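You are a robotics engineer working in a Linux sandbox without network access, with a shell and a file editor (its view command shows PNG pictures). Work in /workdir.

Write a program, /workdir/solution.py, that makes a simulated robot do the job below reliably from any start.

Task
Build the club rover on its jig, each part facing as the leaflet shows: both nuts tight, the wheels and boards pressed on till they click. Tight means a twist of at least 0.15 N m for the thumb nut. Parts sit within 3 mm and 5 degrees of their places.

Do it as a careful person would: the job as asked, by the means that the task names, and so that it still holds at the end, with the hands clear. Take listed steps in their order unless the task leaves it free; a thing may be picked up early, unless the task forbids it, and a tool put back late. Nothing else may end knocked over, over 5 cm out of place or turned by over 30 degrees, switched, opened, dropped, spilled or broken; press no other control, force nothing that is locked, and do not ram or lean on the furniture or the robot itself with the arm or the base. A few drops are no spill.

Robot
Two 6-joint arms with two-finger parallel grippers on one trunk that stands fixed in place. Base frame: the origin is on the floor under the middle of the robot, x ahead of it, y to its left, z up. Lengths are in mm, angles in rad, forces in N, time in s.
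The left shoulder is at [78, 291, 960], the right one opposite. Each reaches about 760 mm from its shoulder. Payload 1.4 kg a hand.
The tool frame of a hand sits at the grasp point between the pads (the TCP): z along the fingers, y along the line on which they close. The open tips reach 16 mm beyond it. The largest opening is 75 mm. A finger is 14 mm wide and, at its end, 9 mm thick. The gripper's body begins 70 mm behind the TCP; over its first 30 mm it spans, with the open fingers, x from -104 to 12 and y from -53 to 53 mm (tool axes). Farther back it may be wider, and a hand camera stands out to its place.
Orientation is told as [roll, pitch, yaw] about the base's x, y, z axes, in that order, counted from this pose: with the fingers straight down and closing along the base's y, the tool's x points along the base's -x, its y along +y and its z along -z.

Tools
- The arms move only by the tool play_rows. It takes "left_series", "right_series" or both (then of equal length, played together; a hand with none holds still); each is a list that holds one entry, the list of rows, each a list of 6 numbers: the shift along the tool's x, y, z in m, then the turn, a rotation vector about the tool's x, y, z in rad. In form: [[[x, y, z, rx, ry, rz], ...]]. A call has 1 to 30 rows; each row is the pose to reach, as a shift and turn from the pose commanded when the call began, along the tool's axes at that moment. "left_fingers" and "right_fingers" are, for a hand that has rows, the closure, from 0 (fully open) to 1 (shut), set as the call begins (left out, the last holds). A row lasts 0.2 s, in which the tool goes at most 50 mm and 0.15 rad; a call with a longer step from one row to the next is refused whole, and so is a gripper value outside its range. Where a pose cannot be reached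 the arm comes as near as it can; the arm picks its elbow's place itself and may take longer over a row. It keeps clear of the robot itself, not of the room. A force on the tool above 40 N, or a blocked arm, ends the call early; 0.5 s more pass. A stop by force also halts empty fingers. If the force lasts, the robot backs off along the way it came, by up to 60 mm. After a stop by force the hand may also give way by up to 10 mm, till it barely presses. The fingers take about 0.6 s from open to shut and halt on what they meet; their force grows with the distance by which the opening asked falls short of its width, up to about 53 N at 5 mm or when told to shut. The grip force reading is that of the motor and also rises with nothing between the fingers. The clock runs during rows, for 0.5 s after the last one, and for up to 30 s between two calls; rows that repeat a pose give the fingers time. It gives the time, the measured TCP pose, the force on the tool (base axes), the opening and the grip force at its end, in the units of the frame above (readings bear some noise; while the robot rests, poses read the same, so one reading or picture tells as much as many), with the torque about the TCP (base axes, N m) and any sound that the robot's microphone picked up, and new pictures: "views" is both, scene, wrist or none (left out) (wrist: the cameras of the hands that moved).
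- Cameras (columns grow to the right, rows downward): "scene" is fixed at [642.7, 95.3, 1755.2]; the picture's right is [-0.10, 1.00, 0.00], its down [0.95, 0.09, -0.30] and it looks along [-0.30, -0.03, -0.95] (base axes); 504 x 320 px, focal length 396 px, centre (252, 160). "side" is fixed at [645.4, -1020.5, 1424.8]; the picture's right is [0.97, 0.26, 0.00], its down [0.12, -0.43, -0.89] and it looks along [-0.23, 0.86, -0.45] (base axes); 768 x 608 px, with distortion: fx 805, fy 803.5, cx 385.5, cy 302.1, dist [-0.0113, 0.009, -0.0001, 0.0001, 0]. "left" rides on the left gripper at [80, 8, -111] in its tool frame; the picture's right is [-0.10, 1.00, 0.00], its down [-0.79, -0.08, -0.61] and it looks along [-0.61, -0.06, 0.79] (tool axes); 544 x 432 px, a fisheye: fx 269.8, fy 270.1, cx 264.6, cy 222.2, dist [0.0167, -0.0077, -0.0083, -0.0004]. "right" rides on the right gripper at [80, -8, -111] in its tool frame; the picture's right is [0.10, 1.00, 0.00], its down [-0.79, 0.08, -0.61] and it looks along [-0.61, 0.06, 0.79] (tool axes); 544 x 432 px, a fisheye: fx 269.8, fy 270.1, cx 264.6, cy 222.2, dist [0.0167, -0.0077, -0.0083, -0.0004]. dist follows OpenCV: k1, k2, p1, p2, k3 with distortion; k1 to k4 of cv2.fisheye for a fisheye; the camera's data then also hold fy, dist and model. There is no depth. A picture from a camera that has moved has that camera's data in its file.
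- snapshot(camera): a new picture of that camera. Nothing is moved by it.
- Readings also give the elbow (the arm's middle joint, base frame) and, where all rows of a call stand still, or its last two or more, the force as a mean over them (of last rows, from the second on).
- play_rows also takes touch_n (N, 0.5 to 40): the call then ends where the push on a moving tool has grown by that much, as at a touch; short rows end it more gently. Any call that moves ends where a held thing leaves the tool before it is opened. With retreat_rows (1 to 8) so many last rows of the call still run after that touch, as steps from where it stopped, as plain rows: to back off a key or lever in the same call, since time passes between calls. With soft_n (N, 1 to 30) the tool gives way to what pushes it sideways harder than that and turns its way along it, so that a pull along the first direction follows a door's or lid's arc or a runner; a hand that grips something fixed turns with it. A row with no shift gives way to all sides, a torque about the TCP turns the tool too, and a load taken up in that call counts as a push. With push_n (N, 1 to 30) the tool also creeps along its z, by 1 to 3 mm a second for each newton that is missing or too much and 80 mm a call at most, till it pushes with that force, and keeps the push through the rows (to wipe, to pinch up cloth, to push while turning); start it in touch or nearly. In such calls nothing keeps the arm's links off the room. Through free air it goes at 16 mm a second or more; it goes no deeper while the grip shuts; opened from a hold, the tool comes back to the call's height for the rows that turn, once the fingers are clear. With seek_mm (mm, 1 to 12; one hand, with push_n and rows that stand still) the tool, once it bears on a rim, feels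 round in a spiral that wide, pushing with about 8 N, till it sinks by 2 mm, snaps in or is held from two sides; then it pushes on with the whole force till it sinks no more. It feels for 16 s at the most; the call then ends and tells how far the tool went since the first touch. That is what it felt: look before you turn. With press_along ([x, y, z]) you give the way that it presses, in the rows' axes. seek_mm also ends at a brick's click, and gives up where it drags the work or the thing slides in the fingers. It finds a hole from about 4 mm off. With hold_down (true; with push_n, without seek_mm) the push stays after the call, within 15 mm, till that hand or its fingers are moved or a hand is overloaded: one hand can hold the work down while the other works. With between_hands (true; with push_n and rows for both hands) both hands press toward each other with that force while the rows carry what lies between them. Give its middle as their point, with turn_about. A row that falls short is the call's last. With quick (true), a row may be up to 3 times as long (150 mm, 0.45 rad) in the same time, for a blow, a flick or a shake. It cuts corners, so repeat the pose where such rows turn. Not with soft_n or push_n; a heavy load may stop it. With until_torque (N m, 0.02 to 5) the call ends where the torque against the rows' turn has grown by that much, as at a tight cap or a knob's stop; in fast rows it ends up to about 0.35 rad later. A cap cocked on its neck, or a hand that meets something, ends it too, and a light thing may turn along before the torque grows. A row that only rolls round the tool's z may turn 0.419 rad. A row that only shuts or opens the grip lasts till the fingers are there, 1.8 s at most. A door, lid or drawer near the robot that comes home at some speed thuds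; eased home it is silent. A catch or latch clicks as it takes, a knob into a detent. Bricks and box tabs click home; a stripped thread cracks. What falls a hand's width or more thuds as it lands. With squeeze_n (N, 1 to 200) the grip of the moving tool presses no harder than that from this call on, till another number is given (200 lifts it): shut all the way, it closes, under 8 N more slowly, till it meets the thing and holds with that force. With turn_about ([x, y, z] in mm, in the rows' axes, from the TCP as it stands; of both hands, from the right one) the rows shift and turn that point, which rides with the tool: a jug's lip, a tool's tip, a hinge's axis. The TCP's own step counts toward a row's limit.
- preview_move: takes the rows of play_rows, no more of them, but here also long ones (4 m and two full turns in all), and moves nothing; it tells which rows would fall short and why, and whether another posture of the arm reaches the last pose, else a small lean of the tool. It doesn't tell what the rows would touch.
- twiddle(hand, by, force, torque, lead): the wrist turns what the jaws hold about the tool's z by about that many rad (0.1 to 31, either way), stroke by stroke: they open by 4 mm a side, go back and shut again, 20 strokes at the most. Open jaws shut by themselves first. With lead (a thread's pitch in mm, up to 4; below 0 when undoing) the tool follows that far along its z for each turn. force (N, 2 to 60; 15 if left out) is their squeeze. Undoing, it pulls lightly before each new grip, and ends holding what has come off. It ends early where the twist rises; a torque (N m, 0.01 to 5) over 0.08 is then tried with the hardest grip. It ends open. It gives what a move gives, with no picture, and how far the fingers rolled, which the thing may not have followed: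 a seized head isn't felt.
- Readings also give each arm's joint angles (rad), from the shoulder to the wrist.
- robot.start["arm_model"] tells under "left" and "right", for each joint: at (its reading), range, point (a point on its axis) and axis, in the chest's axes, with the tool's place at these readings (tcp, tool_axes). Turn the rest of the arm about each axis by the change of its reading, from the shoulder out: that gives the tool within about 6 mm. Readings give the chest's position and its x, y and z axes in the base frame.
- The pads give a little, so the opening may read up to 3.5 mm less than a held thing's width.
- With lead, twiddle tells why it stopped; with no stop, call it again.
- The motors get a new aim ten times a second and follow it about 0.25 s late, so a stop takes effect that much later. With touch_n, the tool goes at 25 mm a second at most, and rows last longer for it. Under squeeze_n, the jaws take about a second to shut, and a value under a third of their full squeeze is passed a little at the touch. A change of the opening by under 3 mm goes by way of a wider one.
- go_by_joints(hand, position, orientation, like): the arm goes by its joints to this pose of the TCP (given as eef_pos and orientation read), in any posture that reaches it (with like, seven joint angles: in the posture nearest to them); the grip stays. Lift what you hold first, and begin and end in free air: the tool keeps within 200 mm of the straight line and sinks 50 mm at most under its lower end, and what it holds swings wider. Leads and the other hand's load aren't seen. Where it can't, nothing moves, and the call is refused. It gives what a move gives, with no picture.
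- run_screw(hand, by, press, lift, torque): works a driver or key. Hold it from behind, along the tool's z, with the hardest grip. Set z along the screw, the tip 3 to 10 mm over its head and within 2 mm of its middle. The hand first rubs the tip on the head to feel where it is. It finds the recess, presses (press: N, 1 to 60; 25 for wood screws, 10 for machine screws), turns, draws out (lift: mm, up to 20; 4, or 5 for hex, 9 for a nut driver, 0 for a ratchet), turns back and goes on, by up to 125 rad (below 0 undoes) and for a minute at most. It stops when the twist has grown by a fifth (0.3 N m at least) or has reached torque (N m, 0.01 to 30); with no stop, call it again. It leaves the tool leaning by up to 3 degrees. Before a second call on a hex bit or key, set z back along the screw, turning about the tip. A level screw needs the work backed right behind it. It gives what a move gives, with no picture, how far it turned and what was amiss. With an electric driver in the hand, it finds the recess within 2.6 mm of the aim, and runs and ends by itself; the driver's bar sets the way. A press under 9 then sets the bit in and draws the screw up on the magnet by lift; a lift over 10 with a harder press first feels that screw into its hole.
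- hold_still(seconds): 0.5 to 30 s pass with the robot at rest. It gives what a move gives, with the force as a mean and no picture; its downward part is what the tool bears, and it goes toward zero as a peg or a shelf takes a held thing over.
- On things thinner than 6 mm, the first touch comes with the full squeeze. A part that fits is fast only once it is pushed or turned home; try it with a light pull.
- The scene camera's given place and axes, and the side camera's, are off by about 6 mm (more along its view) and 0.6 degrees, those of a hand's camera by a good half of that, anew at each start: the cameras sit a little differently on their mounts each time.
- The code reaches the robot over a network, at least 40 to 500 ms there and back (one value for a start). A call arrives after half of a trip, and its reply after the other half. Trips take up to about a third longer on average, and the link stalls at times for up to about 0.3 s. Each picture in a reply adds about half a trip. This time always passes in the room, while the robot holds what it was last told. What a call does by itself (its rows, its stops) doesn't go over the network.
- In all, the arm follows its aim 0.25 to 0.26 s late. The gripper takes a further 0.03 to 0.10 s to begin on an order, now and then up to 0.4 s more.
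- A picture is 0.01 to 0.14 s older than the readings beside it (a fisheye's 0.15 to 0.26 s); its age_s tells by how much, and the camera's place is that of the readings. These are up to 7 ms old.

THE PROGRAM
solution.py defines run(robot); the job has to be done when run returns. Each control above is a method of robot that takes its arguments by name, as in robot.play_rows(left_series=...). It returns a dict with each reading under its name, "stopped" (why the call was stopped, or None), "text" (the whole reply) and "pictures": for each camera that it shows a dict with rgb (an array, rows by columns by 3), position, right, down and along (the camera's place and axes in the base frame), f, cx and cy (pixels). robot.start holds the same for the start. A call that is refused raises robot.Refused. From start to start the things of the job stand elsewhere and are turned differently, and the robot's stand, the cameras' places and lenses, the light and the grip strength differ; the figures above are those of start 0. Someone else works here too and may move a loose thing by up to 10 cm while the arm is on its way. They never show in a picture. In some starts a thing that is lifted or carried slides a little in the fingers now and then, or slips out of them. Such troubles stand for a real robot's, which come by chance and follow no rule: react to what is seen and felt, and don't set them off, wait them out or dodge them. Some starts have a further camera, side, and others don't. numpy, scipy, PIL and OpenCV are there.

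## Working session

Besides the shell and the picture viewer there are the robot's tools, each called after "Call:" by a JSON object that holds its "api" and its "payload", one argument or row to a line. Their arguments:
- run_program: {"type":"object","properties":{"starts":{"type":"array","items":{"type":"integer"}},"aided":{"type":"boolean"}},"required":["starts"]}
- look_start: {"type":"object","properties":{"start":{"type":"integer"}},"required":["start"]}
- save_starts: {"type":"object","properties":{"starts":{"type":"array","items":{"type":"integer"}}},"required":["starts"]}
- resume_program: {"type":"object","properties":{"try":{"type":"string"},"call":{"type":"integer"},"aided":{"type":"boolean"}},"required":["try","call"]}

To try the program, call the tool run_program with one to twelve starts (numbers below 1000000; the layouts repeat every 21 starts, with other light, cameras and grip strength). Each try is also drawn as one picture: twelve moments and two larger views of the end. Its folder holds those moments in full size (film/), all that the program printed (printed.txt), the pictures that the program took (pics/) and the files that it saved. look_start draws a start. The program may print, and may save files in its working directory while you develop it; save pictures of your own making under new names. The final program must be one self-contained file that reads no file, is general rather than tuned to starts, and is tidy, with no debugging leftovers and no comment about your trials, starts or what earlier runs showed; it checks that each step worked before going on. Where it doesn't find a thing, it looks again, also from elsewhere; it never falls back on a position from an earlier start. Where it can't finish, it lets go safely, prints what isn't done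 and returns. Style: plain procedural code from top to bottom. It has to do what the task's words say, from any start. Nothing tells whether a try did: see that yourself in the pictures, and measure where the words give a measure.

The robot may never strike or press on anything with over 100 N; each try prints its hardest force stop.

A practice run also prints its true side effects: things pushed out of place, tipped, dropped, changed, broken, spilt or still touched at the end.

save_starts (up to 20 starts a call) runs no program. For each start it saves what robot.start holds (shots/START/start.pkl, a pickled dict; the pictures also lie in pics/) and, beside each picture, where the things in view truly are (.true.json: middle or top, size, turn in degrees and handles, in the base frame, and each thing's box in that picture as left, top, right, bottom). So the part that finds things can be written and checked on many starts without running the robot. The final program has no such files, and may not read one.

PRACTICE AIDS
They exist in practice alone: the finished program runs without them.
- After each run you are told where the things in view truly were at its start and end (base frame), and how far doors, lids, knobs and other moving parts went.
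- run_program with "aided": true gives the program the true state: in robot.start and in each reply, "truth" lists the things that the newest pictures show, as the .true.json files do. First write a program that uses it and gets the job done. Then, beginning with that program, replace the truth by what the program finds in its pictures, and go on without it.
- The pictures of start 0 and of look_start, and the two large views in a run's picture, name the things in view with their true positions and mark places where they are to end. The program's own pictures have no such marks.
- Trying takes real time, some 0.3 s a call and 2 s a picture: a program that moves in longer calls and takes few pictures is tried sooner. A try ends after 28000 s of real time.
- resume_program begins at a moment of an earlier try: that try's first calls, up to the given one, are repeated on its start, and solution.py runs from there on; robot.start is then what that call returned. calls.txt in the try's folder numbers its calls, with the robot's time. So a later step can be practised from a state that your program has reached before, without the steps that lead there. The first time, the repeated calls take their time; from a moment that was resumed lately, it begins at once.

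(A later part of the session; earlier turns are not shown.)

```bash
cd /workdir/dev/src; cat m_main.py l_turn.py j_plan.py
```

```text
# ---------------------------------------------------------------- the job

TRIES = 6


def draw_back(job, arm):
    """Takes a hand a little way back and up from whatever it is near."""
    regain_aim(job, arm)
    tool = actual(job, arm)
    if clearance(height_map(job, [arm.held])[2], tool, hand_points(arm)) < 15:
        back = -arm.held.way * 14 if arm.held is not None and way_to_go(job, arm.held) is not None else -tool[:3, 2] * 20
        for step in (back, back + 15 * UP):
            with suppress(Trouble):
                creep(job, arm, shift(step) @ tool, 5)


def recover(job):
    """Gets both hands empty and clear after something went wrong."""
    for arm in sorted(job.arms.values(), key=lambda arm: arm.held is not None):
        with suppress(Trouble):
            if arm.held is not None and arm.gap < arm.width - 6:
                part, arm.held = arm.held, None
                lose_sight_of(part)
                part.pose, part.spot[2] = None, MAT + 10
            elif arm.held is not None and way_to_go(job, arm.held) is not None:
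                relax(job, arm)
                release(job, arm)
            elif arm.held is None:
                stay(job, arm, 2, min(75, max(arm.gap + 6, 20)))
            draw_back(job, arm)
            if arm.held is not None:
                put_aside(job, arm)
        if arm.held is not None:
            with suppress(Trouble):
                release(job, arm)


def set_back(job, part, trouble):
    print(f"{trouble}; trying again")
    part.tries += 1
    recover(job)
    lose_sight_of(part)


def build_in(job, part):
    """Works on a part until it is in its place."""
    for _ in range(TRIES):
        try:
            locate(job, part)
            if part.kind is NUT and way_to_go(job, part) is not None:
                tighten(job, part)
            else:
                move_part(job, part)
        except Trouble as trouble:
            set_back(job, part, trouble)
        if part.done:
            return
    raise Trouble(f"the {part.name} could not be built in")


def barred_later(job, number):
    """Whether a part is harder to get at once the parts before it are built in than it is now."""
    built = [Record(**{**vars(part), "pose": part.home}) for part in job.parts[:number]]
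    later = plan_fetch(Record(**{**vars(job), "parts": built + job.parts[number:]}), job.parts[number])
    now = plan_fetch(job, job.parts[number]) if later is None or later.true is not None else None
    return now is not None and (later is None or now.cost < later.cost - 0.5)


def fetch_early(job):
    """Takes to the open mat those parts which the half-built rover would bar the hands from."""
    for number, part in enumerate(job.parts):
        for _ in range(3):
            try:
                if part.pose is None or not barred_later(job, number):
                    break
                locate(job, part)
                fetch(job, part, plan_fetch(job, part))
            except Trouble as trouble:
                set_back(job, part, trouble)


def look_round(job):
    """Learns how the arms stand and where the parts lie."""
    for arm in job.arms.values():
        park(job, arm)
    views = survey(job, bench_points())
    for arm in job.arms.values():
        calibrate_mount(arm, [view for view in views if view.hand == arm.hand])
    find_leaflet(job, views)
    find_parts(job, views)
    for part in job.parts:
        if part.pose is None:
            locate(job, part)


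def run(robot):
    job = start_job(robot)
    try:
        look_round(job)
        fetch_early(job)
        for part in job.parts:
            build_in(job, part)
    except Trouble as trouble:
        print(f"Giving up: {trouble}.")
        recover(job)
    for arm in job.arms.values():
        with suppress(Trouble):
            park(job, arm)
    missing = [part.name for part in job.parts if not part.done]
    print("Not done: " + ", ".join(missing) + "." if missing else "The rover is built.")


# ---------------------------------------------------------------- tightening a nut

NUT_OPENING, NUT_TWIST, THREAD_PITCH = 38.0, 0.22, 0.8


def plan_strokes(job, part):
    """The arm and grasp that can turn a nut farthest, with the nut's poses along one clockwise stroke."""
    maps, grasps = height_map(job, [part]), grasps_for(NUT)
    seat = job.chassis @ shift(0, 0, 2.5) @ part.home
    poses, best = seat @ turn(2, -np.radians(np.arange(0, 720, 6))), None
    for arm in job.arms.values():
        cost, tools = grasp_table(job, arm, grasps, poses[:60], maps, (NUT_OPENING - 22.7) / 2, (0, 0, 6))
        cost, swing = np.r_[cost, cost], np.tile(solve(job, arm, tools)[0][..., 5], (2, 1))
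        for length in range(24, 5, -1):
            windows = np.lib.stride_tricks.sliding_window_view(np.arange(120), length)[:60]
            total = cost[windows].mean(1) + cost[windows].max(1) / 2 + 40 / length
            total[np.abs(np.diff(swing[windows], axis=1)).max(1) > 0.5] = np.inf
            first, grasp = np.unravel_index(total.argmin(), total.shape)
            if total[first, grasp] < (best.cost if best else np.inf):
                best = Record(cost=total[first, grasp], arm=arm, grasp=grasps.poses[grasp], poses=poses[windows[first]])
    if best is None:
        raise Trouble(f"no hand can turn the {part.name}")
    return best


def stroke(job, arm, plan, height, push):
    """Turns the nut through one stroke and swings the open fingers back. Gives the angle turned, and whether the twist stopped it."""
    sweep = np.radians(6) * (len(plan.poses) - 1)
    angles = np.linspace(0, sweep, int(sweep / 0.135) + 2)
    nuts = shift(0, 0, height) @ job.chassis @ plan.start @ turn(2, -angles)
    q = joints_for(job, arm, nuts @ plan.grasp)
    if np.abs((actual(job, arm) - nuts[0] @ plan.grasp)[:3, 3]).max() > 2.2:
        hover(job, arm, nuts[0] @ plan.grasp, 2.2, 2)
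    rows = q + np.linspace(1, 0, len(q))[:, None] * arm.lead + [force_offset(job, arm, row, nuts[0, :3, 3], -push * UP) for row in q]
    stay(job, arm, 2, 0, squeeze_n=50)
    if not 19 < arm.gap < 25:
        raise Trouble("the nut is not between the fingers")
    reply = play(job, arm, rows[1:], until_torque=NUT_TWIST)
    reached = norm(q - arm.q).argmin()
    print(f" [{np.degrees(angles[reached]):.0f} {wrench(job, arm)[5]:.2f} g{arm.gap} z{(actual(job, arm) - nuts[reached] @ plan.grasp)[2, 3]:.1f}{' STOP' * bool(reply['stopped'])}]", end="")  #dbg
    back = (q + np.linspace(1, 0, len(q))[:, None] * arm.lead)[:reached:2][::-1]
    play(job, arm, np.r_[[q[reached]] * 2, back, q[:1] + arm.lead], NUT_OPENING, quick=True)
    arm.lead = arm.lead + 0.4 * (q[0] - arm.q)
    return angles[reached], bool(reply["stopped"])


def tighten(job, part):
    """Turns a nut down, stroke by stroke, until it has twice in a row withstood the twist."""
    plan = plan_strokes(job, part)
    arm, plan.start = plan.arm, inverse(job.chassis) @ plan.poses[0]
    standoff = plan.poses[0] @ plan.grasp @ shift(0, 0, -STANDOFF)
    print("## tighten", arm.hand, show(standoff), len(plan.poses) * 6, "t", job.robot.last["time_s"])  #dbg
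    park(job, job.arms[OTHER[arm.hand]])
    travel_to(job, arm, standoff, NUT_OPENING)
    refit_chassis(job, [look(job, arm)])
    creep(job, arm, standoff @ shift(0, 0, STANDOFF - 14))
    turned, withstood, height = 0, 0, way_to_go(job, part)
    while withstood < 2 and turned < 9 * 2 * np.pi:
        left = np.clip(height - 2.3 - THREAD_PITCH * turned / (2 * np.pi), 0, 2.5)
        angle, stopped = stroke(job, arm, plan, left, 1.5 if turned < 6 and height > 3 else 0.3)
        turned, withstood = turned + angle, (withstood + 1) * stopped
    creep(job, arm, standoff, 5)
    print(" TIGHT", round(turned / 2 / np.pi, 1), "t", job.robot.last["time_s"])  #dbg
    part.pose, part.fast = job.chassis @ shift(0, 0, 1) @ part.home, withstood >= 2
    views = [look(job, arm)]
    views += [view for view in [watch(job, arm, part)] if view]
    refit_chassis(job, views)
    check_place(job, part, views)


# ---------------------------------------------------------------- choosing grasps

def grasps_for(kind):
    if kind.grasps is None:
        kind.grasps = grasps_of(kind.shape, kind.pinches)
    return kind.grasps


def some_grasps(grasps, chosen):
    return Record(poses=grasps.poses[chosen], widths=grasps.widths[chosen], costs=grasps.costs[chosen])


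def seat_costs(job, arm, part, grasps, maps):
    """For each grasp the cost of bringing the part into its place, and the part's pose there.

    The part goes the last `drop` mm without the fingers needing room. The clamp's holes allow a slant.
    """
    slants = np.array((0, 4, -4, 8, -8) if part.kind is CLAMP else (0,))
    seats = job.chassis @ shift(-part.way * part.drop) @ part.home @ turn(0, np.radians(slants))[:, None] @ part.kind.turns
    seats = seats.reshape(-1, 4, 4)
    sunk = shift(1.5 * part.way - 2.5 * UP) if part.kind is WHEEL else EYE
    cost = grasp_table(job, arm, grasps, sunk @ seats, maps, 2, -part.way * (part.stroke + 8 - part.drop))[0]
    cost += np.repeat(np.abs(slants) / 8, len(part.kind.turns))[:, None]
    return cost.min(0), seats[cost.argmin(0)]


def free_spots(job, part, maps):
    """A few well separated spots on the mat where there is room to lay the part down, out of the wheels' way, the best first."""
    free = (maps[1] < MAT + 1) & (maps[0] > MAT - 0.01)
    room = cv2.distanceTransform(free.astype(np.uint8), cv2.DIST_L2, 3)
    spots = np.mgrid[-330:331:10, -140:121:10].reshape(2, -1).T
    spare = room[spots[:, 1] - MAP_CORNER[1], spots[:, 0] - MAP_CORNER[0]] - part.kind.radius
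    feet = carry(inverse(job.jig), np.array(list(ARM_FOOT.values())))[:, :2]
    awkward = np.abs(norm(spots[:, None] - feet) - 400)
    spare[(np.abs(spots[:, 0]) < 130 + part.kind.radius) & (spots[:, 1] > 25 - part.kind.radius)] = 0
    cost = np.where(spare > 4, awkward.min(1) / 100 + awkward.max(1) / 200 - np.minimum(spare, 30) / 20, np.inf)
    chosen = []
    while np.isfinite(cost.min()) and len(chosen) < 4:
        chosen.append(spots[cost.argmin()])
        cost[norm(spots - chosen[-1]) < 90] = np.inf
    return chosen


def set_downs(job, part, maps):
    """Poses in which the part may be laid down on the way, each with a cost for the chance that it topples."""
    for spot in free_spots(job, part, maps):
        for rest in part.kind.rests:
            if rest.tipping > 9:
                round_on_top = part.kind.round_about is not None and abs(rest.pose[2, part.kind.round_about]) > 0.9
                for yaw in range(0, 1 if round_on_top else 360, 30):
                    yield shift(*spot, MAT) @ turn(2, np.radians(yaw)) @ rest.pose, 3 + 12 / rest.tipping


def thinned(cost, count):
    """Indices of the cheapest few grasps and of an even choice among the other possible ones."""
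    possible = np.flatnonzero(np.isfinite(cost))
    return np.r_[possible[np.argsort(cost[possible])[:count // 4]], possible[::len(possible) // count + 1]]


def meeting_poses(job):
    """Poses of a part, turned every way, low over the bench between the two arms."""
    poses = np.tile(EYE, (1500, 1, 1))
    poses[:, :3, :3] = Rotation.random(len(poses), random_state=0).as_matrix()
    poses[:, :3, 3] = carry(inverse(job.jig), np.array([(420, 0, 880), (480, 0, 890), (390, 0, 900)]))[np.arange(len(poses)) % 3]
    return poses


def hands_apart(giving, width, takings, widths):
    """The least distance between a gripper on a part and another one at each of these grasps, also while that one comes."""
    space = np.zeros(len(takings))
    for other in np.unique(widths):
        points = np.r_[pad_points(other + 10)[::2], pad_points(other, False)[:40], body_points(other + 10)[::2]]
        poses = inverse(giving) @ takings[widths == other]
        poses = np.float32([poses, shift(0, 0, 14) @ poses, poses @ shift(0, 0, -14)])
        space[widths == other] = distance_to_gripper(carry(poses, np.float32(points)), width).min((0, 2))
    return space


def meeting_room(job, arm, tools):
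    """The room that an arm has to its limits at these poses in the air and on the way to them."""
    room = np.minimum(solve(job, arm, tools)[1], solve(job, arm, tools @ shift(0, 0, -STANDOFF - 20))[1])
    return np.where(tools[..., 2, 2] < 0.1, room, 0)


def meeting_ease(job, giver, giving, taking, poses, maps):
    """How well two hands can hold a part at each of these poses: the least of their margins, 1 being ample."""
    taker = job.arms[OTHER[giver.hand]]
    holds = (giver, poses @ giving), (taker, poses @ taking)
    q, other_q = [solve(job, arm, tools)[0] for arm, tools in holds]
    margins = [meeting_room(job, arm, tools) / 0.6 for arm, tools in holds]
    margins += [clearance(maps[2], tools, body_points(40)[::2]) / 70 for _, tools in holds]
    margins += [arms_apart(job, giver, q, other_q, ARM_BALLS) / 70, arms_apart(job, taker, other_q, q, ARM_BALLS) / 70]
    return np.min(margins, 0)


def best_meeting(job, giver, giving, taking, pose, maps):
    random = np.random.default_rng(0)
    for size in np.geomspace(1, 0.3, 6):
        steps = random.normal(0, size, (100, 6)) * (25, 25, 25, 0.15, 0.15, 0.15)
        tried = pose @ np.array([EYE] + [from_step(step) for step in steps])
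        ease = meeting_ease(job, giver, giving, taking, tried, maps)
        pose = tried[(np.minimum(ease, 0.9) - tried[:, 2, 3] / 600).argmax()]
    return pose


def hand_overs(job, giver, grasps, givings, to_go, maps):
    """For grasps of one hand, the cheapest way on by the other hand: cost, the other's grasp, and where they meet."""
    meetings, takings = meeting_poses(job), np.unique(thinned(to_go, 50))
    taken = some_grasps(grasps, takings)
    their_room = meeting_room(job, job.arms[OTHER[giver.hand]], meetings[:, None] @ taken.poses)
    for index in givings if len(takings) else ():
        giving = grasps.poses[index]
        room = np.minimum(meeting_room(job, giver, meetings @ giving)[:, None], their_room)
        space = hands_apart(giving, grasps.widths[index], taken.poses, taken.widths)
        cost = to_go[takings] + 2 * taken.poses[:, :3, 2] @ giving[:3, 2] + np.maximum(9 - space, 0) / 2 + 0.4 / np.maximum(room.max(0), 0.1)
        cost[(space < 2) | (room.max(0) < 0.15)] = np.inf
        for choice in np.argsort(cost)[:min(3, np.isfinite(cost).sum())]:
            poses = meetings[np.argsort(-room[:, choice])[:8]]
            ease = meeting_ease(job, giver, giving, taken.poses[choice], poses, maps)
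            if ease.max() > 0.25:
                yield index, cost[choice] + 4, takings[choice], poses[ease.argmax()]
                break


def for_both_arms(job, costs, *arguments):
    """A table of costs and one of poses, a row for each arm."""
    return map(np.array, zip(*[costs(job, arm, *arguments) for arm in job.arms.values()]))


def plan_move(job, part):
    """The next move with a part: which arm takes it how, who takes it over, and where it goes. None if there is none.

    The move is final if it ends at the part's place. Otherwise the part is laid down to be grasped anew.
    """
    maps, grasps, turns = height_map(job, [part]), grasps_for(part.kind), part.kind.turns
    takes, lying = for_both_arms(job, grasp_costs, grasps, part.pose @ turns, maps)
    to_go, goals = for_both_arms(job, seat_costs, part, grasps, maps)
    takes += np.random.default_rng(part.tries).random(takes.shape) * min(part.tries, 3) * 0.4
    final, passed_to = np.ones(to_go.shape, bool), np.full(to_go.shape, -1)
    if (takes + to_go).min() > 7.5 and np.isfinite(takes).any():
        chosen = np.unique(np.concatenate([thinned(cost, 70) for cost in (*takes, *to_go, grasps.costs)]))
        grasps = some_grasps(grasps, chosen)
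        takes, lying, to_go, goals, final, passed_to = [table[:, chosen] for table in (takes, lying, to_go, goals, final, passed_to)]
        stops = [(*for_both_arms(job, grasp_costs, grasps, pose @ turns, maps), risk) for pose, risk in set_downs(job, part, maps)]
        direct, seats = to_go.copy(), goals.copy()
        for givings in (takes + np.inf, takes, np.min([takes] + [stop[0] for stop in stops], 0)):
            for hand, arm in enumerate(job.arms.values()):
                for index, cost, taking, pose in hand_overs(job, arm, grasps, np.unique(thinned(givings[hand], 60)), direct[1 - hand], maps):
                    if cost < to_go[hand, index]:
                        to_go[hand, index], goals[hand, index], passed_to[hand, index] = cost, pose, taking
            for cost, poses, risk in stops * 3:
                through = cost + (cost + to_go).min() + risk
                better = through < to_go
                to_go[better], goals[better], final[better], passed_to[better] = through[better], poses[better], False, -1
            if (takes + to_go).min() < 12:
                break
    hand, index = np.unravel_index((takes + to_go).argmin(), takes.shape)
    if not np.isfinite(to_go[hand, index]) or takes[hand, index] > 4.5:
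        return None
    move = Record(arm=job.arms[HANDS[hand]], grasp=grasps.poses[index], width=grasps.widths[index], start=lying[hand, index],
                  goal=goals[hand, index], final=final[hand, index], taker=None, true=None)
    move.cost = (takes + to_go).min()  #dbg
    taking = passed_to[hand, index]
    if taking >= 0:
        move.goal = best_meeting(job, move.arm, move.grasp, grasps.poses[taking], move.goal, maps)
        move.taker = Record(arm=job.arms[HANDS[1 - hand]], grasp=grasps.poses[taking], width=grasps.widths[taking], start=move.goal,
                            goal=seats[1 - hand, taking], final=True, true=None)
    return move


# ---------------------------------------------------------------- parts that lie awkwardly

MOST_SKEW = np.radians(36)


@lru_cache(None)
def close_hull(hand, gap):
    """Points on a gripper's body and on the very barrel of its camera."""
    body, barrel = body_points(gap), rod("grey", 2, (0, 0), (-26, 21), (2, 21), sides=8)
    return np.r_[body[body[:, 0] < 60], carry(shift(80, 8 if hand == "left" else -8, -111) @ turn(1, -0.657), barrel.corners)]


def pinched_span(points, inset):
    """Where points, given in the tool's frame, begin and end between fingers that are taken as `inset` smaller all round."""
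    x, y, z = np.moveaxis(points, -1, 0)
    between_fingers = (z < 16 - inset) & (x < 7 - inset) & (x > np.minimum(1.2 * z - 20, -7) + inset)
    return np.where(between_fingers, y, 99).min(1), np.where(between_fingers, y, -99).max(1)


def rate_askew(job, arm, part, true, skews, maps):
    """For true grasps changed by small steps: the new grasps, their widths, and how many mm they have to spare."""
    poses = np.tile(EYE, (len(skews), 1, 1))
    poses[:, :3, :3], poses[:, :3, 3] = Rotation.from_rotvec(skews[:, 3:]).as_matrix(), skews[:, :3]
    poses = true.poses @ poses
    skin = np.r_[appearances(part.kind)[0].reshape(-1, 3)[::53], part.kind.shape.points[::len(part.kind.shape.points) // 400 + 1]]
    local = carry(np.float32(inverse(poses)), np.float32(skin))
    low, high = pinched_span(local, -2)
    poses[:, :3, 3] += poses[:, :3, 1] * (low + high)[:, None] / 2
    widths, tools = np.clip(np.ceil((high - low) / 2) * 2, 4, 70), part.pose @ poses
    bite = sum(np.clip(np.diff(pinched_span(local, inset), axis=0)[0] - true.widths + 4, -2, 2) for inset in (2, 3.5, 5)) / 2 + 1.5
    reach = np.min([solve(job, arm, tool)[1] for tool in (tools, shift(0, 0, 25) @ tools, tools @ shift(0, 0, -STANDOFF))], 0)
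    spare = np.min([bite, (reach - 0.015) * 70, 68 - high + low, local[..., 2].min(1) + 38, (MOST_SKEW - norm(skews[:, 3:])) * 40], 0)
    for width in np.unique(widths):
        chosen, gap = widths == width, min(width + 6, 75)
        spare[chosen] = np.min([spare[chosen], clearance(maps[1], tools[chosen], close_hull(arm.hand, gap)) - 1,
                                2 * clearance(maps[0], tools[chosen], pad_points(gap)) + 1], 0)
    return poses, widths, spare


def plan_askew(job, part, maps):
    """A grasp that misses a pinch's direction by some degrees, or None. It serves to lift a part that no true grasp reaches."""
    grasps, random, options = grasps_for(part.kind), np.random.default_rng(part.tries), []
    grasps = Record(poses=(part.kind.turns[:, None] @ grasps.poses).reshape(-1, 4, 4), widths=np.tile(grasps.widths, len(part.kind.turns)))
    downward = np.flatnonzero((part.pose @ grasps.poses)[:, 2, 2] < -0.3)
    for arm in job.arms.values():
        index, skews = random.choice(downward, 5000), np.zeros((5000, 6))
        for size in np.geomspace(1, 0.1, 9):
            skews += random.normal(0, size, skews.shape) * (3, 0, 2, 0.3, 0.15, 0.3)
            true = Record(poses=grasps.poses[index], widths=grasps.widths[index])
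            poses, widths, spare = rate_askew(job, arm, part, true, skews, maps)
            slope = np.abs((part.pose @ poses)[:, 2, 1])
            best = np.argsort(4 * slope + 2 * norm(skews[:, 3:]) + np.maximum(norm(skews[:, :3]) - 5, 0) - spare)[:int(20 + 100 * size)]
            options.append(Record(arm=arm, grasp=poses[best[0]], width=widths[best[0]], start=part.pose, spare=spare[best[0]],
                                  true=Record(grasp=true.poses[best[0]], width=true.widths[best[0]]),
                                  cost=9 - spare[best[0]] + 4 * slope[best[0]] + 2 * norm(skews[best[0], 3:])))
            index, skews = [np.repeat(table[best], 800 // len(best), 0) for table in (index, skews)]
    job.askew = max(options, key=lambda option: option.spare)  #dbg
    return min((option for option in options if option.spare > -2), key=lambda option: option.cost, default=None)


def plan_fetch(job, part):
    """The surest grasp, true or else askew, to lift a part from where it lies, wherever it may go then. None if there is none."""
    maps, grasps = height_map(job, [part]), grasps_for(part.kind)
    costs, lying = for_both_arms(job, grasp_costs, grasps, part.pose @ part.kind.turns, maps, 4)
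    costs += np.random.default_rng(part.tries).random(costs.shape) * min(part.tries, 3) * 0.3
    hand, index = np.unravel_index(costs.argmin(), costs.shape)
    if costs.min() > 4.5:
        return plan_askew(job, part, maps)
    return Record(arm=job.arms[HANDS[hand]], grasp=grasps.poses[index], width=grasps.widths[index], start=lying[hand, index],
                  true=None, cost=costs.min())
```

```bash
cd /workdir/dev/src; cat h_move.py i_find.py g_clear.py
```

```text
# ---------------------------------------------------------------- moving

ARM_BALLS = 11
STIFFNESS = np.array([80, 80, 80, 10, 10, 10]) * 1000.0
REST = {"left": np.array([0.9, -0.15, 1.45, 1.25, 0, 0]), "right": np.array([-0.9, -0.15, 1.45, 1.25, 0, 0])}


def take_readings(job, reply):
    for line in reply["text"].splitlines():
        if line.startswith("heard"):
            job.heard += line.replace(",", " ").split()[1:]
    for arm in job.arms.values():
        arm.q = joint_angles(arm.hand, read_pose(reply, arm.hand))[0]
        arm.gap = reply[arm.hand + "_finger_gap"]
        if arm.held is not None:
            arm.held.pose = actual(job, arm) @ arm.grip


def actual(job, arm):
    return true_tool(job, arm, arm.q)


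def aimed(arm):
    return joint_angles(arm.hand, arm.aim)[0]


def commanded(job, arm):
    return true_tool(job, arm, aimed(arm))


def play(job, arm, path, gap=None, **options):
    """Plays rows of joint angles, and opens or shuts the fingers to `gap` as they begin. Gives the last reply."""
    aims = tool_pose(arm.hand, np.array(path))
    if gap is not None:
        options[arm.hand + "_fingers"] = float(np.clip(1 - gap / 75, 0, 1))
    for first in range(0, len(aims), 30):
        batch = aims[first:first + 30]
        rows = to_step(inverse(arm.aim) @ batch) * (0.001, 0.001, 0.001, 1, 1, 1)
        reply = job.robot.play_rows(**{arm.hand + "_series": [rows.tolist()]}, **options)
        take_readings(job, reply)
        arm.aim = batch[-1]
        short = [f"{key}: {value}" for key, value in reply.items() if "out of reach" in key]
        if reply["stopped"] or short or "push_n" in options:
            arm.aim, arm.lost = read_pose(reply, arm.hand), True
        if short or (reply["stopped"] and "until_torque" not in options):
            raise Trouble(f"the {arm.hand} arm was stopped: {reply['stopped'] or short[0]}")
    return reply


def regain_aim(job, arm):
    """After a stop the commanded pose is known only roughly: command the present pose anew."""
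    if arm.lost:
        aim = tool_pose(arm.hand, np.clip(arm.q, JOINT_LOW + 0.02, JOINT_HIGH - 0.02))
        angles = Rotation.from_matrix(aim[:3, :3] @ FINGERS_DOWN).as_euler("xyz")
        try:
            take_readings(job, job.robot.go_by_joints(hand=arm.hand, position=aim[:3, 3].tolist(), orientation=angles.tolist()))
            arm.aim, arm.lost = aim, False
        except job.robot.Refused:
            pass


def timed(hand, path, pace):
    """Rows along a finely spaced path of joint angles: `pace` mm a row at most, easing in and out."""
    tools = tool_pose(hand, path)
    far, angle = apart(tools[:-1], tools[1:])
    run = np.r_[0, np.cumsum(np.maximum(far / pace, angle / min(8, pace / 3)) + 1e-9)]
    count = int(run[-1] + 1) + (run[-1] > 1.5)
    steps = np.ones(count)
    steps[[0, -1]] = 0.5
    at = np.cumsum(steps) / steps.sum() * run[-1]
    return np.stack([np.interp(at, run, angles) for angles in path.T], 1)


def between(start, end, count):
    """Poses on the straight way from one to another, both included."""
    step = to_step(inverse(start) @ end)
    poses = np.tile(EYE, (count, 1, 1))
    shares = np.linspace(0, 1, count)[:, None]
    poses[:, :3, :3], poses[:, :3, 3] = Rotation.from_rotvec(shares * step[3:]).as_matrix(), shares * step[:3]
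    return start @ poses


def follow(job, arm, tools, pace=20.0, hold=0, gap=None, **options):
    """Commands the tool along true poses."""
    rows = timed(arm.hand, np.r_[[aimed(arm)], joints_for(job, arm, np.array(tools)[1:])], pace)
    return play(job, arm, np.r_[rows, [rows[-1]] * hold] if hold else rows, gap, **options)


def glide(job, arm, goal, pace=20.0, hold=0, gap=None, **options):
    return follow(job, arm, between(commanded(job, arm), goal, 12), pace, hold, gap, **options)


def stay(job, arm, rows, gap=None, **options):
    return play(job, arm, [aimed(arm)] * rows, gap, **options)


def joints_for(job, arm, tools):
    q, room = solve(job, arm, tools)
    if np.min(room) < 0.002:
        raise Trouble(f"a pose is out of the {arm.hand} arm's reach")
    return q


def creep(job, arm, goal, rows=4, gap=None):
    """Goes slowly to a pose nearby in free air, and learns by how much the command must lead the soft joints."""
    q = joints_for(job, arm, goal)
    play(job, arm, np.linspace(aimed(arm), q + arm.lead, rows + 1)[1:], gap)
    arm.lead = arm.lead + 0.45 * (q - arm.q)


def hover(job, arm, goal, within, tries, spot=EYE):
    """Creeps until a spot on the tool is truly within so many mm of its goal, along each axis."""
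    for _ in range(tries):
        creep(job, arm, goal, int(3 + apart(actual(job, arm), goal)[0] / 8))
        if (np.abs((goal @ spot - actual(job, arm) @ spot)[:3, 3]) <= within).all():
            return True
    return False


def arm_spheres(job, arm, q, as_read=False):
    """Middles (one set for each row of q) and radii of spheres that cover an arm, truly or as its readings have it."""
    errors = arm.errors * (not as_read)
    upper, fore, wrist, flange, tool = link_poses(arm.hand, q + joint_errors(q, errors))
    hand = [(x, y, -75, 36) for x in (-80, -45, -10) for y in (-40, 0, 40)] + [(80, 0, -120, 28), (42, 0, -120, 22), (-44, 0, -125, 52)]
    hand += [(x, side * (arm.gap / 2 + 4), z, r) for side in SIDES for x, z, r in ((0, 9, 8), (-4, -3, 11), (-11, -18, 17), (-26, -36, 28))]
    hand += [(*carry(arm.grip, arm.held.kind.middle), arm.held.kind.radius)] if arm.held is not None else []
    groups = ((upper, [(0, 0, z, 48) for z in (70, 140, 200, 264)]), (fore, [(x, 0, 58, 46) for x in (50, 115, 180, 245)]),
              (wrist, [(0, 0, 74, 48), (-68, 0, 70, 44), (-45, 0, 30, 36)]), (tool, hand))
    middles = np.concatenate([carry(stand_pose(job, arm, errors) @ link, np.array(balls)[:, :3]) for link, balls in groups], -2)
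    return middles, np.concatenate([np.array(balls)[:, 3] for _, balls in groups])


def arms_apart(job, arm, q, other_q, balls=None):
    """Least distance from an arm at each row of q to the other arm, or to that one's first few spheres.

    The robot guards itself by its readings, so these must stay apart as well as the true arms.
    """
    gaps = []
    for as_read in (False, True):
        mine, radii = arm_spheres(job, arm, np.atleast_2d(q), as_read)
        theirs, their_radii = arm_spheres(job, job.arms[OTHER[arm.hand]], np.atleast_2d(other_q), as_read)
        gaps.append((norm(mine[:, :, None] - theirs[:, None, :balls]) - radii[:, None] - their_radii[:balls]).min((1, 2)))
    return np.min(gaps, 0)


def hand_points(arm):
    points = [pad_points(arm.gap)[::4], body_points(arm.gap)]
    return np.concatenate(points + ([carry(arm.grip, arm.held.kind.shape.corners)] if arm.held is not None else []))


def route(job, arm, goal_q):
    """A clear path of joint angles to the goal, or None. Where no plain way is clear, it first leads out of each end's narrows."""
    other, ends_q = job.arms[OTHER[arm.hand]], np.array([aimed(arm), goal_q])
    maps, points, ends = height_map(job, [arm.held, other.held]), hand_points(arm), true_tool(job, arm, ends_q)
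    near, low = arms_apart(job, arm, ends_q, other.q), np.minimum(clearance(maps[0], ends, points), 0)

    def is_clear(path):
        tools = true_tool(job, arm, path)
        away = np.array([far + 2 * angle for far, angle in (apart(end, tools) for end in ends)])
        clear = np.where(away.min(0) > 45, clearance(maps[2], tools, points) > 12,
                         clearance(maps[0], tools, points) > np.minimum(away.min(0) / 4, 3) + low[away.argmin(0)] - 1)
        return clear & (arms_apart(job, arm, path, other.q) > np.minimum((away / 5 + near[:, None] - 4).min(0), 35))
    random, exits = np.random.default_rng(0), [[q] for q in ends_q]
    for _ in range(5):
        outer = np.array([steps[-1] for steps in exits])
        for rise in (0, 25, 50, 90, 140, None):
            raised, room = solve(job, arm, shift(0, 0, rise or 0) @ true_tool(job, arm, outer))
            raised = np.where(room[:, None] > 0.03, raised, outer - np.eye(6)[1] * (140 if rise is None else rise) / 400)
            tucked = [np.r_[q[0], REST[arm.hand][1:]] for q in raised] if rise is None else []
            stops = exits[0] + [raised[0]] + tucked + [raised[1]] + exits[1][::-1]
            path = np.concatenate([np.linspace(a, b, int(np.abs(a - b).max() / 0.025) + 2) for a, b in zip(stops, stops[1:])])
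            if is_clear(path).all():
                return path
        for steps in exits:
            tried = np.clip(steps[-1] + random.normal(0, 0.11, (80, 6)), JOINT_LOW + (0.05, 0.05, 0.35, 0.05, 0.05, 0.05), JOINT_HIGH - 0.05)
            room = np.minimum(clearance(maps[2], true_tool(job, arm, tried), points), arms_apart(job, arm, tried, other.q))
            room = np.minimum(room, 70) - 30 * norm(tried - steps[-1])
            steps += next(([q] for q in tried[np.argsort(-room)[:25]] if is_clear(np.linspace(steps[-1], q, 12)).all()), [])
    return None


def way_to(job, arm, goal_q):
    """A clear path to these joint angles, or None. The other arm makes way if it must."""
    regain_aim(job, arm)
    other = job.arms[OTHER[arm.hand]]
    path = route(job, arm, goal_q) if arms_apart(job, arm, goal_q, other.q)[0] > 45 or other.held is not None else None
    if path is None and other.held is None and goal_q is not REST[arm.hand] and park(job, other):
        path = route(job, arm, goal_q)
    return path


def travel(job, arm, goal_q, gap=None):
    path = way_to(job, arm, goal_q)
    if path is None:
        raise Trouble(f"the {arm.hand} arm finds no clear way")
    rows = timed(arm.hand, path, 44)
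    play(job, arm, np.r_[rows, rows[-1:]], gap)
    arm.lead = 0.6 * (goal_q - arm.q)


def park(job, arm):
    """Takes an arm out of the way. Tells whether it had to move."""
    away = norm(arm.q - REST[arm.hand]) > 0.1
    if away:
        travel(job, arm, REST[arm.hand])
    return away


def travel_to(job, arm, goal, gap=None):
    travel(job, arm, joints_for(job, arm, goal), gap)


def look(job, arm):
    picture = job.robot.snapshot(camera=arm.hand)["pictures"][arm.hand]
    arm.q = joint_angles(arm.hand, camera_pose(picture) @ inverse(arm.mount))[0]
    if arm.held is not None:
        arm.held.pose = actual(job, arm) @ arm.grip
    view = hand_view(job, arm, picture)
    if arm.held is not None:
        arm.held.pose = actual(job, arm) @ arm.grip
    return view


def look_from(job, arm, q):
    """The picture from these joint angles, or None if the arm can't get there."""
    try:
        travel(job, arm, q)
    except Trouble:
        return None
    return hands_seen_from(job, look(job, arm))


def viewpoints(job, arm, target, distances):
    """Joint angles at which the hand's camera sees a point from clear air, with the lines of sight."""
    choices = np.arange(0, 360, 15), (-20, -5, 10, 25, 40, 55), distances, (0.1, 0.35, 0.58), (-0.3, 0, 0.3)
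    headings, tilts, fars, rises, asides = [values.ravel() for values in np.meshgrid(*choices)]
    tools = turn(2, np.radians(headings)) @ turn(1, -np.radians(tilts)) @ pose_of(FINGERS_DOWN, (0, 0, 0))
    cameras = tools @ mount_pose(arm)
    sights = (cameras @ turn(1, asides) @ turn(0, rises))[:, :3, 2]
    tools[:, :3, 3] = target - sights * fars[:, None] - cameras[:, :3, 3]
    q, room = solve(job, arm, tools)
    on_stand = carry(job.jig @ tools, np.array([(0, 0, 0), (80, 0, -111), (-90, 0, -80)]))[..., 0].min(1) < 205
    good = (room > 0.08) & ~on_stand & (sights[:, 2] < -0.3)
    good[good] = clearance(np.maximum(height_map(job, [arm.held])[2], MAT + 45), tools[good], hand_points(arm)) > 20
    return q[good], sights[good], fars[good]


def force_offset(job, arm, q, point, force):
    """How far the joints' command must lead for the soft joints to press with a force at a point."""
    tool = true_tool(job, arm, q)
    moved = true_tool(job, arm, q + 1e-4 * np.eye(6)) @ inverse(tool)
    return (carry(moved, point[None])[:, 0] - point) @ force / 1e-4 / STIFFNESS


def start_job(robot):
    job = Record(robot=robot, parts=new_parts(), heard=[], chassis=EYE, setting=SETTING, leaflet=[shift(side * 80, 172, 0) for side in SIDES],
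                 arms={hand: new_arm(robot.start, hand) for hand in HANDS})
    job.jig, _ = find_jig(robot.start["pictures"]["scene"])
    return job


# ---------------------------------------------------------------- finding the parts

def surroundings(job, part):
    return [(job.setting, EYE)] + known_parts(job, part)


def hands_seen_from(job, view):
    """The view, with the robot's own stand and other gripper among the things that may hide something."""
    other = job.arms[OTHER[view.hand]]
    tool = actual(job, other)
    view.near = view.near[:2] + [(PALM, tool), (model(finger_solids(other.gap), 20), tool), (ROBOT_PLATE, inverse(job.jig))]
    return view


def refit(job, part, pose, views, doubt=(3, 3, 3, 0.08, 0.08, 0.08), reaches=(8, 4, 2)):
    return fit_edges(part.kind.shape, pose, views, surroundings(job, part), doubt, reaches, shift(part.kind.middle))


def refit_widely(job, part, pose, views, far, angle):
    """Fits a part whose pose may be off by about so many mm and rad."""
    random, middle = np.random.default_rng(0), shift(part.kind.middle)
    doubt = np.array([far] * 3 + [angle] * 3)
    best = refit(job, part, pose, views, doubt * 0.7)
    for step in random.normal(0, 0.7, (14 if best.score < 0.5 else 0, 6)) * doubt:
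        found = fit_edges(part.kind.shape, pose @ middle @ from_step(step) @ inverse(middle), views, surroundings(job, part),
                          doubt * 0.7, (8, 4, 2), middle, pose)
        best = found if found.score > 1.03 * best.score else best
    return best


def laid_flat(job, part, pose):
    """The resting pose next to this one if the floor under the part is level, else None."""
    kind = part.kind
    corners = carry(pose, kind.shape.corners)
    floors = corners[:, 2] - clearance(height_map(job, [part])[0], pose, kind.shape.corners[:, None])
    low = corners[:, 2] < corners[:, 2].min() + 3
    for rest in kind.rests:
        ups = (rest.pose @ kind.turns)[:, 2, :3]
        up = pose[:3, :3] @ ups[(ups @ pose[2, :3]).argmax()]
        if up[2] > np.cos(np.radians(9)):
            middle = carry(pose, kind.middle)
            flat = shift(middle) @ from_step(np.r_[0, 0, 0, np.cross(up, (0, 0, 1))]) @ shift(-middle) @ pose
            drop = carry(flat, kind.shape.corners)[:, 2].min() - floors[low].max()
            if abs(drop) < 3 and (floors[low] > floors[low].max() - 0.5).mean() > 0.3:
                return shift(0, 0, -drop) @ flat
    return None


def refit_lying(job, part, pose, views, reaches=(6, 3, 2)):
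    """Fits a loose part, flat on the floor if it seems to lie so."""
    found = refit(job, part, pose, views, (2, 2, 1, 0.04, 0.04, 0.04), reaches)
    flat = laid_flat(job, part, found.pose)
    if flat is not None:
        pivot = inverse(flat) @ shift(carry(flat, part.kind.middle))
        lying = fit_edges(part.kind.shape, flat, views, surroundings(job, part), (2, 2, 0.2, 0.001, 0.001, 0.04), (3, 2), pivot)
        if lying.score > 0.88 * found.score:
            return lying
    return found


def refit_held(job, arm, views):
    """Fits the held part, which can hardly move but along the pads. Where it doesn't fit, it may have slid there."""
    def fit(slide):
        grip = from_step(slide) @ arm.grip
        return fit_edges(arm.held.kind.shape, actual(job, arm) @ grip, views, surroundings(job, arm.held),
                         (1.5, 0.6, 1.5, 0.015, 0.06, 0.015), (8, 4, 2), inverse(grip))
    found = fit(np.zeros(6))
    if found.score < 0.4:
        slid = max((fit(np.array([x, 0, z, 0, angle, 0])) for x in (-4, 0, 4) for z in (-1, 4) for angle in (-0.22, 0, 0.22)),
                   key=lambda found: found.score)
        if slid.score > 1.2 * found.score:
            return slid
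    return found


def refit_chassis(job, views):
    """The chassis has some play in the jig; the parts that are built in go with it."""
    found = fit_edges(CHASSIS, job.chassis, views, [(BENCH, EYE)] + known_parts(job), (0.7, 0.7, 0.1, 0.001, 0.001, 0.007), (4, 2), shift(0, 0, DECK))
    if found.score > 0.25:
        for part in job.parts:
            if part.done:
                part.pose = found.pose @ inverse(job.chassis) @ part.pose
        job.chassis = found.pose
        job.setting = model(BENCH.solids + [moved(solid, found.pose) for solid in CHASSIS.solids], 3)
    return found.score


# ---------------------------------------------------------------- keeping clear

STANDOFF = 35.0
MAP_CORNER, MAP_SIZE = np.array([-700, -620]), (1400, 1100)
ROBOT_PLATE = model([box("grey", (-200, 180), 930, (800, 858))] + [
    rod("grey", 2, ARM_FOOT[hand][:2], (858, 130), (1010, 130), sides=8) for hand in HANDS], 50)
STUD_ROOM = model([rod("steel", 2, (side * STUD[0], STUD[1]), (DECK, 13), (STUD_TOP + 1, 13), sides=8) for side in SIDES], 50)
LEAFLET = model([box("paper", 432, (7 * n - 3, 200), (TABLE, TABLE + 12 * n + 12)) for n in range(23)], 50)
CLUTTER = model([box("black", (400, 640), (75, 500), (TABLE, 800)), box("black", (-520, -385), (85, 300), (TABLE, 753))], 50)


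def height_map(job, without=()):
    """Heights of all that stands on the bench, a cell a millimetre: with a small margin and with a wider one."""
    things = [(job.setting, EYE), (STUD_ROOM, job.chassis), (CLUTTER, EYE), (ROBOT_PLATE, inverse(job.jig))]
    things += [(LEAFLET, pose) for pose in job.leaflet]
    things += [(part.kind.shape, part.pose) for part in job.parts if part.pose is not None and not any(part is p for p in without)]
    tops = [carry(pose, solid.corners) for shape, pose in things for solid in shape.solids]
    heights = np.full(MAP_SIZE[::-1], TABLE, np.float32)
    for corners in sorted(tops, key=lambda corners: corners[:, 2].max()):
        outline_ = cv2.convexHull(np.round(corners[:, :2] - MAP_CORNER).astype(np.int32))
        cv2.fillConvexPoly(heights, outline_, float(max(TABLE, corners[:, 2].max())))
    return [cv2.dilate(heights, np.ones((size, size))) for size in (1, 7, 25)]


def clearance(heights, poses, points):
    """Least height above the map of points that ride on each pose."""
    places = carry(poses.astype(np.float32), points.astype(np.float32))
    cells = np.clip((places[..., :2] - MAP_CORNER + 0.5).astype(np.int32), 0, np.array(MAP_SIZE) - 1)
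    return (places[..., 2] - heights[cells[..., 1], cells[..., 0]]).min(-1)


def opening_for(width):
    return min(75.0, width + 14)


def reach_cost(job, arm, tools):
    q, room = solve(job, arm, tools)
    return np.where(room > 0.035, 0.06 / np.maximum(room, 0.01), np.inf)


def grasp_table(job, arm, grasps, poses, maps, slack, lift):
    """The cost of each grasp on a part at each of these poses (infinite: it can't be had), and the tool's poses.

    The fingers need `slack` of room on each side, and the hand must also reach the pose shifted by `lift`.
    """
    tools = poses[:, None] @ grasps.poses
    cost = np.where(tools[..., 2, 2] < -0.45, grasps.costs + 1 + tools[..., 2, 2], np.inf)
    for change in (lambda t: t, lambda t: shift(lift) @ t, lambda t: t @ shift(0, 0, -STANDOFF)):
        left = np.isfinite(cost)
        cost[left] += reach_cost(job, arm, change(tools[left])) / 3
    for width in np.unique(grasps.widths):
        for points, tight, wide, need in hand_hull(width, slack):
            left = np.isfinite(cost) & (grasps.widths == width)
            if left.any():
                cost[left] += np.where(clearance(maps[tight], tools[left], points) > need, 0, np.inf)
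                left &= np.isfinite(cost)
                cost[left] += np.clip(1 - clearance(maps[wide], tools[left], points) / (4 * need), 0, 1) * 0.7
    return cost, tools


@lru_cache(None)
def hand_hull(width, slack):
    """Points on the gripper's body and on its fingers, each with the maps to check them on and the room they need."""
    gap = min(75, width + 2 * slack)
    return (body_points(gap), 1, 2, 3), (np.r_[pad_points(gap), pad_points(width, False)[:30]], 0, 1, 1)


def grasp_costs(job, arm, grasps, poses, maps, slack=5, lift=(0, 0, 25)):
    """For each grasp its least cost on a part at any of these poses, and the part's pose that gives it."""
    cost = grasp_table(job, arm, grasps, poses, maps, slack, lift)[0]
    return cost.min(0), poses[cost.argmin(0)]
```

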